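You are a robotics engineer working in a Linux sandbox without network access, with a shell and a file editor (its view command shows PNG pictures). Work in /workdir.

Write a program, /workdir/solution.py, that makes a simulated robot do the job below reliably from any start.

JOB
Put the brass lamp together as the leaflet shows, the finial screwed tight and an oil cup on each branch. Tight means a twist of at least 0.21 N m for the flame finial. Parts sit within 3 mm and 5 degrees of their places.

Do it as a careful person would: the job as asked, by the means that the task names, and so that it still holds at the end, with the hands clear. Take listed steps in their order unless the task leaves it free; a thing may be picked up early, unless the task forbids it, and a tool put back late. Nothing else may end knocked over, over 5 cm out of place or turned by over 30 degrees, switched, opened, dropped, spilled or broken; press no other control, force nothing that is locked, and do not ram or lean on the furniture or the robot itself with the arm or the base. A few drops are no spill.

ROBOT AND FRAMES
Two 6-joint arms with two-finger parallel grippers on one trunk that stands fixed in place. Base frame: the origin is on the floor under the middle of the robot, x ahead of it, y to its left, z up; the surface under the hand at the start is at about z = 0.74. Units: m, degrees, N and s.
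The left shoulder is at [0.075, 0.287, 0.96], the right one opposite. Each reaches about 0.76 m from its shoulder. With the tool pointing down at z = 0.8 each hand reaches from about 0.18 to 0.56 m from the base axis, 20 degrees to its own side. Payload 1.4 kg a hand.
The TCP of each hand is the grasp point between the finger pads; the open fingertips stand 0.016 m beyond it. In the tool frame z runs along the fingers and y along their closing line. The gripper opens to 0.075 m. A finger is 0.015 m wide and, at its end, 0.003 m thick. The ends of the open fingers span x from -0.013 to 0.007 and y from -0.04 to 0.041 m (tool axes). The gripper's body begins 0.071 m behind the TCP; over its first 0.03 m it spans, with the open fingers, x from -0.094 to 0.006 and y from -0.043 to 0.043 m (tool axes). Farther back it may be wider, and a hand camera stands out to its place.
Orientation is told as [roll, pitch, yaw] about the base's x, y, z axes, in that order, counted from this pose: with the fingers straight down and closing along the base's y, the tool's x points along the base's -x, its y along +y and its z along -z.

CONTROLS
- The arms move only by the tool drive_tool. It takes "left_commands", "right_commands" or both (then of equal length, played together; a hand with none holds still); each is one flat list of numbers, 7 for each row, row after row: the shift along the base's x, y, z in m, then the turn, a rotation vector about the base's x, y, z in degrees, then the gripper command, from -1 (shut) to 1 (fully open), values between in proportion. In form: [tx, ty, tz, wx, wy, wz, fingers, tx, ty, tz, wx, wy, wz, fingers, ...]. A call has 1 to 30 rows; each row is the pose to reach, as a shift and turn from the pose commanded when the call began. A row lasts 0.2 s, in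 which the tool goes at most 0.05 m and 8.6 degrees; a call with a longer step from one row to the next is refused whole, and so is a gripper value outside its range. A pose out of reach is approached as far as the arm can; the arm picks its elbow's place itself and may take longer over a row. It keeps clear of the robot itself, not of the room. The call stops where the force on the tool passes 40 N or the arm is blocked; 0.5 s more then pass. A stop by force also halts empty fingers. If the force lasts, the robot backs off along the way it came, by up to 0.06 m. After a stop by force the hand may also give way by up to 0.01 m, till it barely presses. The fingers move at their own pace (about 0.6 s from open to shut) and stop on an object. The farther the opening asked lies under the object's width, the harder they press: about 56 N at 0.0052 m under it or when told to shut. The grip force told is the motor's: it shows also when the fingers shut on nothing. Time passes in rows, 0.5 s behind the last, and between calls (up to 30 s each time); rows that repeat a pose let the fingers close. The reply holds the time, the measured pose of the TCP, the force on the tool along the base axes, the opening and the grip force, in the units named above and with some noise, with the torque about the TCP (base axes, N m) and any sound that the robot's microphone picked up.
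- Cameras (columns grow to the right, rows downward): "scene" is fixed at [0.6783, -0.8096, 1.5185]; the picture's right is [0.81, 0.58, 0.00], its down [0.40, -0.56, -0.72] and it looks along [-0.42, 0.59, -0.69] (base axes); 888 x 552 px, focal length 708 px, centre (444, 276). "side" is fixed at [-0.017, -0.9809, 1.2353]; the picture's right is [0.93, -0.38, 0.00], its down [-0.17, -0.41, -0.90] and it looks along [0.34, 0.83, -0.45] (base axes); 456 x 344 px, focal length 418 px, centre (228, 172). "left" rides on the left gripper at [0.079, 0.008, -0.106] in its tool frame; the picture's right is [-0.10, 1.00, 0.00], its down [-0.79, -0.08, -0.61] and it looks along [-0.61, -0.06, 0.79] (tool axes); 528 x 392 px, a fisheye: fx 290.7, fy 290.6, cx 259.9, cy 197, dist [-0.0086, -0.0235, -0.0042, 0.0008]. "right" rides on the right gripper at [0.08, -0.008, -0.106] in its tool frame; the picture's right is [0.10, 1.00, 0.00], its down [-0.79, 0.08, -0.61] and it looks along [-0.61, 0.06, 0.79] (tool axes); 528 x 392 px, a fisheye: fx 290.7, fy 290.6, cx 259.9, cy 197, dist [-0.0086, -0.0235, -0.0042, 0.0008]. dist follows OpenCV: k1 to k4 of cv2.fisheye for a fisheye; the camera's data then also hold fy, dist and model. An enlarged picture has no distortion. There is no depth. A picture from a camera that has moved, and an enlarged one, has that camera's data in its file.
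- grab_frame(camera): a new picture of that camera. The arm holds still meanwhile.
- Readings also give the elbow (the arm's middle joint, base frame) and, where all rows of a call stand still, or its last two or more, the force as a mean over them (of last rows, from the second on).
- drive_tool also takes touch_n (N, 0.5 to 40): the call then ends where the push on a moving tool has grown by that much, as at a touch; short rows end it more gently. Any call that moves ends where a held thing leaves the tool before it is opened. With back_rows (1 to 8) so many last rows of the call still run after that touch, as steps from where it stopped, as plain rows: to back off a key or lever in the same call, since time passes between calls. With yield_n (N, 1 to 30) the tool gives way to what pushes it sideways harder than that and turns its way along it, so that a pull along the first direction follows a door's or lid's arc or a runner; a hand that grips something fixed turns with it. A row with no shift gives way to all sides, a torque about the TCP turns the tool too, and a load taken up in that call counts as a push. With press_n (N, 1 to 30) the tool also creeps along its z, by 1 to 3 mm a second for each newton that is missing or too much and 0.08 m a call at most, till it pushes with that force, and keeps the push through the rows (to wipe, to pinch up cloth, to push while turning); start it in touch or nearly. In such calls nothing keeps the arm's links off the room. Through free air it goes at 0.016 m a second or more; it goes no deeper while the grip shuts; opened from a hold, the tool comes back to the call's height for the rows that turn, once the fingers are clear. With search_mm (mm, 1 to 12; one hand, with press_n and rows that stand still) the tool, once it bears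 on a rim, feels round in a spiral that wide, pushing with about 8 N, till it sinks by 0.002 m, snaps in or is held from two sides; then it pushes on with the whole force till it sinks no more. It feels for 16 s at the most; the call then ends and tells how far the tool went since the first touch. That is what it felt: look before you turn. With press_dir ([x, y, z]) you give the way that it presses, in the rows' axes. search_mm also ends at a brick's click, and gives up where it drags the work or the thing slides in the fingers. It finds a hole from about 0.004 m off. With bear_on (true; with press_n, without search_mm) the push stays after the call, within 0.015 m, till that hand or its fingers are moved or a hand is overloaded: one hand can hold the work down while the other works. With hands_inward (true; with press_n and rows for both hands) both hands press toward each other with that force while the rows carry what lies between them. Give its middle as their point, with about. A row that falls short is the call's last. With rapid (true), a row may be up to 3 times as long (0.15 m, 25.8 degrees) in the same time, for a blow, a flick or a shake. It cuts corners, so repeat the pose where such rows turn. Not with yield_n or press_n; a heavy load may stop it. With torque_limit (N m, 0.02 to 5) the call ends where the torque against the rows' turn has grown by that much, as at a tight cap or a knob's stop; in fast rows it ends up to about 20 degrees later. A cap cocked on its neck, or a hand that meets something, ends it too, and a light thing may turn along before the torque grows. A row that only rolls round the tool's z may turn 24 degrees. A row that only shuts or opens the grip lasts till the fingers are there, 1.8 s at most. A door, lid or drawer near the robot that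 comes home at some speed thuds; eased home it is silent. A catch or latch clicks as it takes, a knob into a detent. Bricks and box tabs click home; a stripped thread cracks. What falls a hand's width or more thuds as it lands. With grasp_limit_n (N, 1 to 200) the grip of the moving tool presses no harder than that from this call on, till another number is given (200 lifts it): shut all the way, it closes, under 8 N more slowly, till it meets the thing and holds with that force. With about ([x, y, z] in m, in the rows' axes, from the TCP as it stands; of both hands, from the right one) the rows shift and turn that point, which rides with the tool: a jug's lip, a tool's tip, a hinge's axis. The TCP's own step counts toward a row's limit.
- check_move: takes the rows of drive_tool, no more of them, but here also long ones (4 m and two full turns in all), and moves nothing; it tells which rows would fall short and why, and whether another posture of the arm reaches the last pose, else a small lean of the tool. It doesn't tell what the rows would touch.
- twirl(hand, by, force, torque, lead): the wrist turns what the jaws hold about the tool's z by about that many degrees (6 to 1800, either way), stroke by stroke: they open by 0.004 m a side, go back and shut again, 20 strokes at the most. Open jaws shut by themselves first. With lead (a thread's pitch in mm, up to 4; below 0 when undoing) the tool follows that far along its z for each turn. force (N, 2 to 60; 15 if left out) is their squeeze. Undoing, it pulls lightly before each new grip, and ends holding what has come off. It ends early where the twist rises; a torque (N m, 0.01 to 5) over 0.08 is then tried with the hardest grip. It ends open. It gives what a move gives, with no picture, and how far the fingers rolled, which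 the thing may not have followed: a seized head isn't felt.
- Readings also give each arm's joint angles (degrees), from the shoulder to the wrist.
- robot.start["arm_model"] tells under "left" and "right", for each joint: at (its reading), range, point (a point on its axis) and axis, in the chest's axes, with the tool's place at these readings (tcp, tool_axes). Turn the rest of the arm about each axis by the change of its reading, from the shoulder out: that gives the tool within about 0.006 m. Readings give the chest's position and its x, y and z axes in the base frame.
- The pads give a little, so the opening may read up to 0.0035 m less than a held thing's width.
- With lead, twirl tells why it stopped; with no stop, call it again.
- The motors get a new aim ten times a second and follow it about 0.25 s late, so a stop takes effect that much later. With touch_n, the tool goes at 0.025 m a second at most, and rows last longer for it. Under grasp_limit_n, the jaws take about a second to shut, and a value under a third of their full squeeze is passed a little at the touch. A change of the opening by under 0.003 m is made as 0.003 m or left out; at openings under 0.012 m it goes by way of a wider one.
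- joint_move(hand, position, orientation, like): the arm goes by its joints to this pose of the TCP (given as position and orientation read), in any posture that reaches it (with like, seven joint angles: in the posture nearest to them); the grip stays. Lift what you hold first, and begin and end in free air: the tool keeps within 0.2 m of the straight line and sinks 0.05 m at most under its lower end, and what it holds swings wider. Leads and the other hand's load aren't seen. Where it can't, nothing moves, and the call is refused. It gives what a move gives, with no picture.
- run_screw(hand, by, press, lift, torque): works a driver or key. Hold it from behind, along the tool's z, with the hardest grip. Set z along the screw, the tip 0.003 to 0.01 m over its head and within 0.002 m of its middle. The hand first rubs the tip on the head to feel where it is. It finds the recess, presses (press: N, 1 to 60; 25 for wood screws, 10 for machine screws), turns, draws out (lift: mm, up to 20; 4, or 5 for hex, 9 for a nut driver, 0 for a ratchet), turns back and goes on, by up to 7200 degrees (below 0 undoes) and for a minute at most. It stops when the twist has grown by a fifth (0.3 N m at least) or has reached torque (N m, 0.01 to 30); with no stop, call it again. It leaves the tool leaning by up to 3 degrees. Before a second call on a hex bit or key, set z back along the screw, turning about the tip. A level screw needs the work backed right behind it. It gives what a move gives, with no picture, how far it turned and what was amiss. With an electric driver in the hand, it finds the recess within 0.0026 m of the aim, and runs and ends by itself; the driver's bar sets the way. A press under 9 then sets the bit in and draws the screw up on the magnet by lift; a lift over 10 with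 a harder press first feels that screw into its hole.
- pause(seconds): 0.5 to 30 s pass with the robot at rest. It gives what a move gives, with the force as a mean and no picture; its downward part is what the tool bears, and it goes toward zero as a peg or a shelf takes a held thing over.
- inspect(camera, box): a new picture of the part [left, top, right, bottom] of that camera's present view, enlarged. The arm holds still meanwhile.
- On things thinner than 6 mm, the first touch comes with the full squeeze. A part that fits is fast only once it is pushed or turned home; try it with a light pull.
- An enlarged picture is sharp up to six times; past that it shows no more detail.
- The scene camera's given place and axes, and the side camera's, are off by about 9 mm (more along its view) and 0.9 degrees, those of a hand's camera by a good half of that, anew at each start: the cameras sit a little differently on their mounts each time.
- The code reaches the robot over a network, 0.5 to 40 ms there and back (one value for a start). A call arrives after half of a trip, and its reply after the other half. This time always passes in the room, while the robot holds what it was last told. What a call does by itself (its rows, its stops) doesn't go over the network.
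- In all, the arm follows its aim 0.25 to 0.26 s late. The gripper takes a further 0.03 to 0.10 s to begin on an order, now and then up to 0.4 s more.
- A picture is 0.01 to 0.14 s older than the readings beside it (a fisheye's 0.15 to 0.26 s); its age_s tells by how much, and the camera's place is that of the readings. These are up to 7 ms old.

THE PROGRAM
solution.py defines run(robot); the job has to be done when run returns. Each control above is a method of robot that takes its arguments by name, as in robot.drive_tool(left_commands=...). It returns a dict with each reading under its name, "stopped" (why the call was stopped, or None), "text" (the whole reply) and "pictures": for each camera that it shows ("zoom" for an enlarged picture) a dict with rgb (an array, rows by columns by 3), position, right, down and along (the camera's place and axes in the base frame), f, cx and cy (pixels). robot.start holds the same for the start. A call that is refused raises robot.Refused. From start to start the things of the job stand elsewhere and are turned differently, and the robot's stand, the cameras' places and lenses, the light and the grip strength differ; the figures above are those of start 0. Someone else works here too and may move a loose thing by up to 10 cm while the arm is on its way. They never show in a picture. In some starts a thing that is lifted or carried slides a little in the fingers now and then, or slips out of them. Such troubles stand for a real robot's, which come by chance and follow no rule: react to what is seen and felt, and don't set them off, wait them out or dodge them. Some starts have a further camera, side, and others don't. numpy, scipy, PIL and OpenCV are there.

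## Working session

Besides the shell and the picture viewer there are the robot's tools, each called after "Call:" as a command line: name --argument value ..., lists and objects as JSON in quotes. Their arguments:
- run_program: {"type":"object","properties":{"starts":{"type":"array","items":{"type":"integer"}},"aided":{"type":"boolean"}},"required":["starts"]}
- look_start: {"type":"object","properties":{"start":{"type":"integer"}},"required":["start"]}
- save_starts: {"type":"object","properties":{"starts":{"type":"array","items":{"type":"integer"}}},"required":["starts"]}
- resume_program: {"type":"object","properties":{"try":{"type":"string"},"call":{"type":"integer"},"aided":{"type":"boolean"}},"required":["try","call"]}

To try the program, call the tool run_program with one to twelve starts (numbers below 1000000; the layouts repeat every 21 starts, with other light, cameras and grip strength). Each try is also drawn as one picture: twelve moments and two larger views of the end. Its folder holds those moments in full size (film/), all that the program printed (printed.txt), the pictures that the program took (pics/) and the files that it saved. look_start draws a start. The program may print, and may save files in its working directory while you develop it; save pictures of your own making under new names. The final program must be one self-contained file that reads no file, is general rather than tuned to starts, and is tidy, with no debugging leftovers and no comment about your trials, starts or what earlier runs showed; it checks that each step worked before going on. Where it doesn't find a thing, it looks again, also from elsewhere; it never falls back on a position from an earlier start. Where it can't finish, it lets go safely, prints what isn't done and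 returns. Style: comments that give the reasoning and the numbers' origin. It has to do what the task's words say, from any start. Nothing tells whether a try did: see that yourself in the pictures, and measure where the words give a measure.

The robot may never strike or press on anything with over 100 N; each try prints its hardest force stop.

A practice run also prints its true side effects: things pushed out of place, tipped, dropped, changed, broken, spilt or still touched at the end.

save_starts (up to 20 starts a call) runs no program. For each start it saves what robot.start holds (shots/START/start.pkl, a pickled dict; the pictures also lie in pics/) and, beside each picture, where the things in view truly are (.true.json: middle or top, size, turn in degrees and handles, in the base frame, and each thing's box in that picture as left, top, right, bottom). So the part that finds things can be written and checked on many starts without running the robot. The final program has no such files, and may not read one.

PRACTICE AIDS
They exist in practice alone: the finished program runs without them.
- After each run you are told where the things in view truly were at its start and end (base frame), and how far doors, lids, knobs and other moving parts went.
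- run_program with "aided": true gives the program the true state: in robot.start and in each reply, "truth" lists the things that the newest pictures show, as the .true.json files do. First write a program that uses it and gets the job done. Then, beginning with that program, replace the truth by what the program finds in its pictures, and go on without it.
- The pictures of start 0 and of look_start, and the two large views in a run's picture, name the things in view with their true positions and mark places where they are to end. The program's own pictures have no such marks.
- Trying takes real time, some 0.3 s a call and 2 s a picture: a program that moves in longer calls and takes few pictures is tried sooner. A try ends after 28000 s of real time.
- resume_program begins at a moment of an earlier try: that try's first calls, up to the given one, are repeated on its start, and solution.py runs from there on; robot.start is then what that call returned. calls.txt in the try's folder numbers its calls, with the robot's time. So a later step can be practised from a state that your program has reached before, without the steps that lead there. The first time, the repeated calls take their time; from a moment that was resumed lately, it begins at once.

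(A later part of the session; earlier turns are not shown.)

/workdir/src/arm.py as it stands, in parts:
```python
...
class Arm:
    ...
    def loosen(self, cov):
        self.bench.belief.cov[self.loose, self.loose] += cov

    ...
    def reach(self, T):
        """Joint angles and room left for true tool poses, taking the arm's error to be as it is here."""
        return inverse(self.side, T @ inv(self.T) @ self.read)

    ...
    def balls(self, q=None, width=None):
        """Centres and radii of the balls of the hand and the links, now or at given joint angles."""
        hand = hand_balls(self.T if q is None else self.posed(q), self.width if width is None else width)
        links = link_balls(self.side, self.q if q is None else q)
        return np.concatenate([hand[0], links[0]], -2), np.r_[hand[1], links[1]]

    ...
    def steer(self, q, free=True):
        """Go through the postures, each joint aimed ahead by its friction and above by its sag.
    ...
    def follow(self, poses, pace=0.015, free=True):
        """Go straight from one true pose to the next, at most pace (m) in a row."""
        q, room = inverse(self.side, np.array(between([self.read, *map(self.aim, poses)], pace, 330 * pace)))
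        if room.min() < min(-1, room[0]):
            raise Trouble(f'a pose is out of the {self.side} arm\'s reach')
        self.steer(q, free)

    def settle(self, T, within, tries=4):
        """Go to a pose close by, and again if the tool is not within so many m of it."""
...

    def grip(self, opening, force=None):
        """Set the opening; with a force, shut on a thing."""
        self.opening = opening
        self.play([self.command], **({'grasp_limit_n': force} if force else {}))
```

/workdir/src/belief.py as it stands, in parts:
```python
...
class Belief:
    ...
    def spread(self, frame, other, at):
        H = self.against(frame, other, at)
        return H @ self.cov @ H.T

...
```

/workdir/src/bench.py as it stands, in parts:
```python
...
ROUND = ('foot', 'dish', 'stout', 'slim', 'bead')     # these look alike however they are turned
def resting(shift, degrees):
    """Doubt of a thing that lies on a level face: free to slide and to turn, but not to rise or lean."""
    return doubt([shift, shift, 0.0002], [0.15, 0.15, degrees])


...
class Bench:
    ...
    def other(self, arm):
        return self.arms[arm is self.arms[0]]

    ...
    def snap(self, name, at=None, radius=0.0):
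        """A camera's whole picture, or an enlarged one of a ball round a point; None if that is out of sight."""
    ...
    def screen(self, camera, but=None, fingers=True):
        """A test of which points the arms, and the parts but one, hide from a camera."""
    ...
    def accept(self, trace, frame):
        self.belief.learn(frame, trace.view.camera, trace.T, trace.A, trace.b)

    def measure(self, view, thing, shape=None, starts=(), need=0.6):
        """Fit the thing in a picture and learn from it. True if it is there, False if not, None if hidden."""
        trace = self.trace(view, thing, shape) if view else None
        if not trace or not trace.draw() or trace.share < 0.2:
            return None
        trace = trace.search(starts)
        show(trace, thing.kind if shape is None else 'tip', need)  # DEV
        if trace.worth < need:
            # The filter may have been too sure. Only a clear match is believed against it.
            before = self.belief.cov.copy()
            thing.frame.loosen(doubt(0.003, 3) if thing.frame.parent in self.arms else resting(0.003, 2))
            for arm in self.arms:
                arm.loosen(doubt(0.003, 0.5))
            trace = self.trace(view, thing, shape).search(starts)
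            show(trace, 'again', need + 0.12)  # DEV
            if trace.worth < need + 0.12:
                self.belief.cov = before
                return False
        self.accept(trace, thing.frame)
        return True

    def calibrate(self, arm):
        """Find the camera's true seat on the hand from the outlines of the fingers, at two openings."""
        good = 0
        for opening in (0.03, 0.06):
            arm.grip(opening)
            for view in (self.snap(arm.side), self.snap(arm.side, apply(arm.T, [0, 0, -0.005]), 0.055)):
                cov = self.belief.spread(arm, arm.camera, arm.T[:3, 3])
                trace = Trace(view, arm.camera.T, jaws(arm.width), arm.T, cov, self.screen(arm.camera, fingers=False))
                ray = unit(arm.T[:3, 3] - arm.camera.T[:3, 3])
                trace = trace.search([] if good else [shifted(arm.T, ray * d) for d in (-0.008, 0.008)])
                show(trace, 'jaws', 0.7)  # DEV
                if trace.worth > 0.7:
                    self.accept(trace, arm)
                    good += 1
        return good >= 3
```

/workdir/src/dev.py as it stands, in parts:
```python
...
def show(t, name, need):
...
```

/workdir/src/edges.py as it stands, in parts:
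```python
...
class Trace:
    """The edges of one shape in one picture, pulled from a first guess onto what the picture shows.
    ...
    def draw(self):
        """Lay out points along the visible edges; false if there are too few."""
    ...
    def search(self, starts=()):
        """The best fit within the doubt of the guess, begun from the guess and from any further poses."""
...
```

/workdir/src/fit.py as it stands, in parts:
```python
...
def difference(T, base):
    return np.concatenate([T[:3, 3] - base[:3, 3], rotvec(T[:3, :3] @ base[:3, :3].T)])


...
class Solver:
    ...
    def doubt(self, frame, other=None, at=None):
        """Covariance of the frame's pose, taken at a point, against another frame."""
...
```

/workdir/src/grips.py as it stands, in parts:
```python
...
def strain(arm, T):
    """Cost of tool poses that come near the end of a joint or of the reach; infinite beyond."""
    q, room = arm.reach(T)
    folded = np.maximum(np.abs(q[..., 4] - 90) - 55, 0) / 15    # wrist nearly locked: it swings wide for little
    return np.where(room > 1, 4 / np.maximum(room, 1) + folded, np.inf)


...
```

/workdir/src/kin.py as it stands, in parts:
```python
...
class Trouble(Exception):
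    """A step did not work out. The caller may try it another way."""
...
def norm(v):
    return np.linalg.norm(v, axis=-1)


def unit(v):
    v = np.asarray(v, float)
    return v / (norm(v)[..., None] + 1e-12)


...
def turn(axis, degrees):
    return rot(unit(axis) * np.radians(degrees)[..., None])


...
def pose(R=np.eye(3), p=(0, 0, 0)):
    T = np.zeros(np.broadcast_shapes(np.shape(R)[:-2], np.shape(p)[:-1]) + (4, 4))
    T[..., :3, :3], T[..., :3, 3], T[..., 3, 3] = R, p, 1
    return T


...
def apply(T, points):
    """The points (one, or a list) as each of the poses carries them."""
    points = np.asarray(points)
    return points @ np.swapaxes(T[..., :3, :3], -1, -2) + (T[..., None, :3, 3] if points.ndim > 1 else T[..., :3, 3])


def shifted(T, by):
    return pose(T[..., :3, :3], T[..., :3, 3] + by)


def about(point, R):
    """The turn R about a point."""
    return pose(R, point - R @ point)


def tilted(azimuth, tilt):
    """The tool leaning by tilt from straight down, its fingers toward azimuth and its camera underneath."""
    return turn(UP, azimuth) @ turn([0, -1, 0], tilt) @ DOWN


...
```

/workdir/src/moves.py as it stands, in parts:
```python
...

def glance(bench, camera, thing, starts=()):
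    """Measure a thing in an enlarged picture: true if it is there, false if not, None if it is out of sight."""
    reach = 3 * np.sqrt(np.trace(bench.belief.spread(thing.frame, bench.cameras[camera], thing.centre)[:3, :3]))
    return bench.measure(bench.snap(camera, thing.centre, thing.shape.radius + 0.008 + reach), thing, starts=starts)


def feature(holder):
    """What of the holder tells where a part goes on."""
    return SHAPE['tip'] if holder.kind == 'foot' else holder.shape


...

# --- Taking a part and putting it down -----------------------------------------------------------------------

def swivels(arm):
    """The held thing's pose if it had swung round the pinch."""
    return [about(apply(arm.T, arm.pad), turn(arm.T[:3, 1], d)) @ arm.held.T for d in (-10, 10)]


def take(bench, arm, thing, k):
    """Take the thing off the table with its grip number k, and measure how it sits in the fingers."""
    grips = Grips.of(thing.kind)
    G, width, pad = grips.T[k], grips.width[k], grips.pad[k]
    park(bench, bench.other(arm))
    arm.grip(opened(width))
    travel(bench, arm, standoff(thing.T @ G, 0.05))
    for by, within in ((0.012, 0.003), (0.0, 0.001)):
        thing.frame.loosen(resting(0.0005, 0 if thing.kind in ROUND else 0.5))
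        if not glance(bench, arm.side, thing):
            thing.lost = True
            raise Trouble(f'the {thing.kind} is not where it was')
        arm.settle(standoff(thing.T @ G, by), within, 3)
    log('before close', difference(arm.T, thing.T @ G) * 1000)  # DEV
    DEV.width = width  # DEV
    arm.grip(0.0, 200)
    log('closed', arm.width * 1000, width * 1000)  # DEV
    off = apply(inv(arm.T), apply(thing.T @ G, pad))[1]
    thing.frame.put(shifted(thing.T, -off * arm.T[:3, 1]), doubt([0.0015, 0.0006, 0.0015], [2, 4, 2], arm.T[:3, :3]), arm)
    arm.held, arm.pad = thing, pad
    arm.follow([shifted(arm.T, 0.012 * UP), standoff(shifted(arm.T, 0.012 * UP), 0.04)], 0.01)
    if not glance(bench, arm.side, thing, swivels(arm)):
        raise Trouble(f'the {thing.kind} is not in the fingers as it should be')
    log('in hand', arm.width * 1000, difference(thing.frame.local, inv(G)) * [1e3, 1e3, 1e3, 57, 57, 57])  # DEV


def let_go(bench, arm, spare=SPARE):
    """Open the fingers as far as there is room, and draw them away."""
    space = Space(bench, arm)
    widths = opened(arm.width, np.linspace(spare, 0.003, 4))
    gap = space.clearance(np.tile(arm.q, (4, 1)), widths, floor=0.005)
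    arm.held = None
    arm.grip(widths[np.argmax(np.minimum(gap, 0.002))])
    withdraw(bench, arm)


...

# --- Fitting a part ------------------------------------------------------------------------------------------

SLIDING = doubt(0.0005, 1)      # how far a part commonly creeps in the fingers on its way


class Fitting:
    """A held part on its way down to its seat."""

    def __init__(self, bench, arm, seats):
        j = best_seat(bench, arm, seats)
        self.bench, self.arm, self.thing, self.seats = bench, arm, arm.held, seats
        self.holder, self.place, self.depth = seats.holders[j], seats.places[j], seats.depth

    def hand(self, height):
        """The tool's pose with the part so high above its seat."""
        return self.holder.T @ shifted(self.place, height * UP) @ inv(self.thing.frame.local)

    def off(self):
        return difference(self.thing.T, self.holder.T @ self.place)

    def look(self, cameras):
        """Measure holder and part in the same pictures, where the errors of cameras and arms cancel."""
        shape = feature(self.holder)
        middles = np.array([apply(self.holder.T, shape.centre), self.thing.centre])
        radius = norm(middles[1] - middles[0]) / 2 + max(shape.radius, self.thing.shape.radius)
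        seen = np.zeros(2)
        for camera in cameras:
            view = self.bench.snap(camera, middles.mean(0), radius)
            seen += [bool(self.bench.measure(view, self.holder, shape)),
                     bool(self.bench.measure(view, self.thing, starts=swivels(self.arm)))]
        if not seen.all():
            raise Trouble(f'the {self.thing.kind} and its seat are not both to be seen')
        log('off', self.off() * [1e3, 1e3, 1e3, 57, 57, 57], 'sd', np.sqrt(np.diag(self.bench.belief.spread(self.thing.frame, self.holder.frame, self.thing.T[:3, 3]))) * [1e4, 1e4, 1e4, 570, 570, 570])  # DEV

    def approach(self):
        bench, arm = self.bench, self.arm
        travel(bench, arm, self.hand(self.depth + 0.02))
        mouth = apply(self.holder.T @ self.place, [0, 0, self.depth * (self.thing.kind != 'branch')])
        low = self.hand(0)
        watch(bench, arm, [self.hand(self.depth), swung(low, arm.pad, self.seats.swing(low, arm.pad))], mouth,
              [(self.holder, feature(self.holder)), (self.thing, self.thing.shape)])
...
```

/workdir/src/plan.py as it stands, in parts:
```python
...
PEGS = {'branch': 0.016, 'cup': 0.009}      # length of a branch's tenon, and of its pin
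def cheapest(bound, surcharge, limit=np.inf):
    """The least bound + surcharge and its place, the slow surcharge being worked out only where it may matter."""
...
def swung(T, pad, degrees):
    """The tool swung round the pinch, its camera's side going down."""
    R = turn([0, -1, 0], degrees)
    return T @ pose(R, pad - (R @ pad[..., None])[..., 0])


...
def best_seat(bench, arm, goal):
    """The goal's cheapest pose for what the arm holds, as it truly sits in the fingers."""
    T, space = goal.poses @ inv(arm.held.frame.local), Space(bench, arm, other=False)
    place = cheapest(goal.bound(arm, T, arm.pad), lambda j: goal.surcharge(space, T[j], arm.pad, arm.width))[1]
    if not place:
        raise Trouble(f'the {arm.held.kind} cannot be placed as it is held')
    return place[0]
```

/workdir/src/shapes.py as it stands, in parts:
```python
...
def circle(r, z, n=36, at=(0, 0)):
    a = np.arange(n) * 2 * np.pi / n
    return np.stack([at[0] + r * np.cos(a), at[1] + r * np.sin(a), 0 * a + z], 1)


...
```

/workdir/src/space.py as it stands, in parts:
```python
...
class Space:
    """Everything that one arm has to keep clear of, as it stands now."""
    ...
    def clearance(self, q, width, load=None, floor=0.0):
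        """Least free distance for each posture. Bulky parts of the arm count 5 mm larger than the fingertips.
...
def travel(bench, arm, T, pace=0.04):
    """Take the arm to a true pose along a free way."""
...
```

```bash
cd /workdir; python - <<'EOF'
p='/workdir/src/moves.py'; s=open(p).read()
a=s.index('def feature('); b=s.index('# --- Taking a part')
s=s[:a]+'''def face(bench, arm, at, subjects, worker=None, poses=()):
    """Put the hand where its camera sees the subjects (things, with the shapes to look for) round a point.

    Beside a working arm it looks across that arm's own view, and keeps clear of the poses that it will take."""
    azimuth, dip, distance = (a.ravel() for a in np.meshgrid(np.arange(-180, 180, 12), (5, 20, 35, 50, 65),
                                                             (0.22, 0.27, 0.33, 0.42)))
    # The point is put 14 degrees off the fingers' direction: well above the fingertips in the picture.
    R, sight = tilted(azimuth, 76 - dip), tilted(azimuth, 90 - dip)[..., 2]
    T = pose(R, at - sight * distance[:, None] - R @ arm.camera.local[:3, 3])
    bound, space = strain(arm, T) + 5 * distance + np.abs(dip - 28) / 60, Space(bench, arm)
    if worker:
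        bound += 2 * (unit(sight * [1, 1, 0]) @ unit((at - worker.camera.T[:3, 3]) * [1, 1, 0])) ** 2
        centres, radii = worker.balls(worker.reach(np.array([worker.T, *poses]))[0])
        space.other = np.vstack(centres), np.tile(radii, len(centres))
    screens = [bench.screen(arm.camera, thing) for thing, _ in subjects]

    def surcharge(batch):
        cost = np.where(space.clearance(arm.reach(T[batch])[0], arm.width) > 0.022, 0, np.inf)
        for k in np.flatnonzero(cost == 0):
            for (thing, shape), hidden in zip(subjects, screens):
                trace = Trace(arm.lens, T[batch[k]] @ arm.camera.local, shape, thing.T, None, hidden)
                cost[k] += 2.5 * (1 - trace.draw() * trace.share) ** 2
        return cost

    for _ in range(3):
        place = cheapest(bound, surcharge)[1]
        if place is None:
            break
        log('face', arm.side, azimuth[place], dip[place], distance[place])  # DEV
        try:
            return travel(bench, arm, T[place])
        except Trouble:
            bound += 3 * (norm(T[:, :3, 3] - T[place][:3, 3]) < 0.08)


def compare(bench, subjects, cameras):
    """Measure things in the same pictures, where the errors of cameras and arms cancel.

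    Gives, for each camera and thing, whether it was found (1), missed (-1) or out of sight (0)."""
    middles = np.array([apply(thing.T, shape.centre) for thing, shape in subjects])
    at = middles.mean(0)
    radius = max(norm(middle - at) + shape.radius for middle, (_, shape) in zip(middles, subjects))
    found = []
    for camera in cameras:
        view = bench.snap(camera, at, radius + 0.003)
        found.append([{True: 1, False: -1, None: 0}[bench.measure(view, *subject)] for subject in subjects])
    return np.array(found)


'''+s[b:]
a=s.index('def swivels('); b=s.index('def take(')
s=s[:a]+s[b:]
s=s.replace(", swivels(arm))",")").replace("def glance(bench, camera, thing, starts=()):","def glance(bench, camera, thing):").replace("thing, starts=starts)","thing)")
s=s.replace("""    arm.held = None
    arm.grip(widths""","""    arm.relax()
    arm.held = None
    arm.grip(widths""")
s=s[:s.index('# --- Fitting a part')]+'''# --- Fitting a part ------------------------------------------------------------------------------------------

SLIDING = doubt(0.0005, 1)      # how far a part commonly creeps in the fingers on its way


class Fitting:
    """A held part on its way down to its seat."""

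    def __init__(self, bench, arm, seats):
        j = best_seat(bench, arm, seats)
        self.bench, self.arm, self.thing, self.seats = bench, arm, arm.held, seats
        self.holder, self.place, self.depth = seats.holders[j], seats.places[j], seats.depth
        self.subjects = [(self.holder, SHAPE['tip'] if self.holder.kind == 'foot' else self.holder.shape),
                         (self.thing, self.thing.shape)]
        self.aside = np.zeros(3)

    def hand(self, height):
        """The tool's pose with the part so high above its seat."""
        return shifted(self.holder.T @ shifted(self.place, height * UP) @ inv(self.thing.frame.local), self.aside)

    def off(self):
        return difference(self.thing.T, self.holder.T @ self.place)

    def look(self):
        arm, bench = self.arm, self.bench
        found = compare(bench, self.subjects, [arm.side, bench.other(arm).side])
        if found.min() < 1:
            found = np.vstack([found, compare(bench, self.subjects, bench.fixed)])
        if found.max(0).min() < 1:
            raise Trouble(f'the {self.thing.kind} and its seat are not both to be seen')
        log('off', self.off() * [1e3, 1e3, 1e3, 57, 57, 57], 'sd', np.sqrt(np.diag(self.bench.belief.spread(self.thing.frame, self.holder.frame, self.thing.T[:3, 3]))) * [1e4, 1e4, 1e4, 570, 570, 570])  # DEV

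    def approach(self):
        bench, arm, low = self.bench, self.arm, self.hand(0)
        travel(bench, arm, self.hand(self.depth + 0.02))
        mouth = apply(self.holder.T @ self.place, [0, 0, self.depth * (self.thing.kind != 'branch')])
        face(bench, bench.other(arm), mouth, self.subjects, arm,
             [self.hand(self.depth), swung(low, arm.pad, self.seats.swing(low, arm.pad))])
        self.thing.frame.loosen(SLIDING)
        self.look()

    def line_up(self):
        """Hold the part 3 mm over the mouth, till fresh pictures show it there. Each move of the arm
        scatters by about 0.6 mm, so it is no use asking for much less."""
        self.aside = np.zeros(3)
        for _ in range(4):
            self.arm.settle(self.hand(self.depth + 0.003), 0.001)
            self.thing.frame.loosen(SLIDING / 9)
            self.look()
            if norm(self.off()[:2]) < 0.0012 and self.off()[2] < self.depth + 0.005:
                break

    def sink(self, height, stir=0.0):
        """Aim the part at a height above its seat, rubbing it round a circle of radius stir on the way."""
        round_trip = shifted(self.hand(height), circle(stir, 0, 10)[[*range(10), 0]]) if stir else []
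        self.arm.follow([*round_trip, self.hand(height)], 0.01 if stir else 0.002, free=False)
        log('   sink', height * 1000, stir * 1000, self.off() * [1e3, 1e3, 1e3, 57, 57, 57], self.arm.force)  # DEV

    def work_down(self, height, stirs=(0.002, 0.0035, 0.0035)):
        """Take the part down to that height, feeling for the way where it catches; false if it stays caught.

        It is never aimed more than 7 mm under where it is, so the soft arm presses with 3 or 4 N at most."""
        left = list(stirs)
        while self.off()[2] > height + 0.0015:
            before = self.off()[2]
            aim = max(before - 0.007, height - 0.002)
            self.sink(aim)
            while self.off()[2] > max(before - 0.003, height + 0.0015):
                if not left:
                    return False
                self.sink(aim, left.pop(0))
        return True

    def enter(self):
        """Get the part well on its way: on the rod, past the step where the thread ends, 14 mm down."""
        for _ in range(4):
            self.line_up()
            if self.work_down(max(self.depth - (0.008 if self.thing.kind in PEGS else 0.02), 0.001)):
                return
            self.sink(self.depth + 0.006)
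            self.thing.frame.loosen(9 * SLIDING)
        raise Trouble(f'the {self.thing.kind} does not go on')

    def lower(self):
        """Let a part down the rod as far as the hand can go. Before the rod's tip meets the palm, the hand
        swings down round its pinch, in a grip so light that the part stays upright."""
        arm, space = self.arm, Space(self.bench, self.arm)
        swing, done = self.seats.swing(self.hand(0), arm.pad), 0.0

        def go(height, degrees):
            T = swung(self.hand(height), arm.pad, degrees)
            q, room = arm.reach(T)
            if room < 1 or space.clearance(q, arm.width) < 0.001:
                return False
            arm.follow([T], 0.008, free=False)
            error = difference(arm.T, T)
            log('   lowered', height * 1000, degrees, error * 1000, arm.force)  # DEV
            self.aside += 0.6 * error[:3] * [1, 1, 0]   # where the rod pushes the hand, it gives way
            return error[2] < 0.007 and norm(error[3:]) < 0.05

        for height in np.linspace(self.off()[2], -0.001, int(self.off()[2] / 0.018) + 2)[1:]:
            if swing > 3 and not done and self.seats.swing(self.hand(height - 0.005), arm.pad) > 0 and self.thing.kind != 'ring':
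                arm.grip(0.0, 14)
                done = swing
            if not go(height, done):
                break

    def press(self):
        """Push a branch or a cup home."""
        self.work_down(0.001)
        for beyond in (0.006, 0.014):
            self.sink(-beyond, 0.0015)
            if self.off()[2] < 0.0005:
                break

    def release(self):
        """Let go, and see that the part sits on its seat."""
        bench, thing = self.bench, self.thing
        yaw = 0 if thing.kind in ROUND else 1 if thing.kind == 'branch' else 4
        thing.frame.put(self.holder.T @ self.place, doubt([0.0005, 0.0005, 0.0015], [1, 1, yaw]), self.holder.frame)
        let_go(bench, self.arm)
        below = self.holder if thing.kind in PEGS else [t for t in bench.things if t.fitted and t.kind == {'dish': 'foot', 'stout': 'dish', 'ring': 'stout', 'slim': 'ring', 'bowl': 'slim', 'bead': 'bowl'}[thing.kind]][0]
        seen = compare(bench, [(below, below.shape), (thing, thing.shape)], bench.cameras)
        log('seated', seen.tolist(), self.off() * [1e3, 1e3, 1e3, 57, 57, 57])  # DEV
        thing.fitted = True
'''
open(p,'w').write(s)
p='/workdir/src/arm.py'; s=open(p).read()
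s=s.replace('''    def grip(self''','''    def relax(self):
        """Stop pushing: aim the arm at where it is."""
        self.steer(self.q[None], free=False)

    def grip(self''')
open(p,'w').write(s)
p='/workdir/src/bench.py'; s=open(p).read()
a=s.index('    def measure('); b=s.index('    def calibrate')
s=s[:a]+'''    def measure(self, view, thing, shape=None, need=0.6):
        """Fit the thing in a picture and learn from it. True if it is there, False if not, None if hidden."""
        trace = self.trace(view, thing, shape) if view else None
        if not trace or not trace.draw() or trace.share < 0.2:
            return None
        holder = thing.frame.parent if thing.frame.parent in self.arms else None
        before, best = self.belief.cov, None
        # The filter may be too sure: a part can slide or swing in the fingers. The wider the doubt that
        # a match needs, the better it has to be.
        for shift, degrees, toll in ((0, 0, 0), (0.002, 2, 0.08), (0.006, 8, 0.16)):
            self.belief.cov, starts = before.copy(), []
            if shift:
                thing.frame.loosen(doubt(shift, degrees) if holder else resting(shift / 2, degrees * (thing.kind not in ROUND)))
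                for arm in self.arms:
                    arm.loosen(doubt(shift / 2, degrees / 12))
                if holder:
                    starts = [about(apply(holder.T, holder.pad), turn(holder.T[:3, 1], k * degrees)) @ thing.T for k in (-2, 2)]
            trace = self.trace(view, thing, shape).search(starts)
            show(trace, (thing.kind if shape is not SHAPE['tip'] else 'tip') + '+' * bool(shift), need + toll)  # DEV
            if trace.worth - toll > (best[0] if best else need):
                best = trace.worth - toll, trace, self.belief.cov
            if best and best[0] > 0.74:
                break
        self.belief.cov = best[2] if best else before
        if best:
            self.accept(best[1], thing.frame)
        return bool(best)

'''+s[b:]
open(p,'w').write(s)
EOF
cat > /tmp/g.sh <<'EOF'
#!/bin/bash
# g.sh RUN pattern
grep -v "settle\|^ *File\|^ *[~^]*$" /workdir/runs/$1*/log.txt | grep -E "$2" | cut -c1-${3:-140}
EOF
chmod +x /tmp/g.sh; cp /tmp/g.sh tools/g.sh; cd tools; python dry.py 0
```

```text
0 31s 246 di 0.9 st 0.7 ri 1.0 sl 0.4 br 2.0 br 2.5 br inf[] br inf[] bo 0.4 be 1.3 fi 1.1[] cu 0.3 cu 0.3 cu 0.4 cu 0.6
```

```bash
cd /workdir; ls; ls src tools; wc -l src/*.py; cat solution.py
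```

```text
pics
runs
shots
solution.py
src
start0
tools
v
src:
__pycache__
arm.py
arm0.py
belief.py
bench.py
dev.py
dims.py
edges.py
exp.py
fit.py
grips.py
job.py
kin.py
models.py
moves.py
plan.py
shapes.py
space.py
view.py

tools:
__pycache__
dbg.py
dry.py
fits.py
g.sh
kin_old.py
mont.py
parfit.py
pics.py
rect.py
sim0.py
t1.py
t2.py
t3.py
t4.py
t5.py
t6.py
t7.py
t8.py
   184 src/arm.py
    46 src/arm0.py
    95 src/belief.py
   168 src/bench.py
    35 src/dev.py
    14 src/dims.py
   179 src/edges.py
    38 src/exp.py
   251 src/fit.py
    73 src/grips.py
    41 src/job.py
   141 src/kin.py
    76 src/models.py
   246 src/moves.py
   117 src/plan.py
   193 src/shapes.py
   118 src/space.py
    44 src/view.py
  2059 total
import sys; sys.path.insert(0,'/workdir/src')
from exp import *
@guarded
def run(robot):
    b=setup(robot)
    for kind in ('dish','stout','ring','slim','branch','branch','bowl','bead'): do(b,kind)
    for a in b.arms: park(b,a)
```

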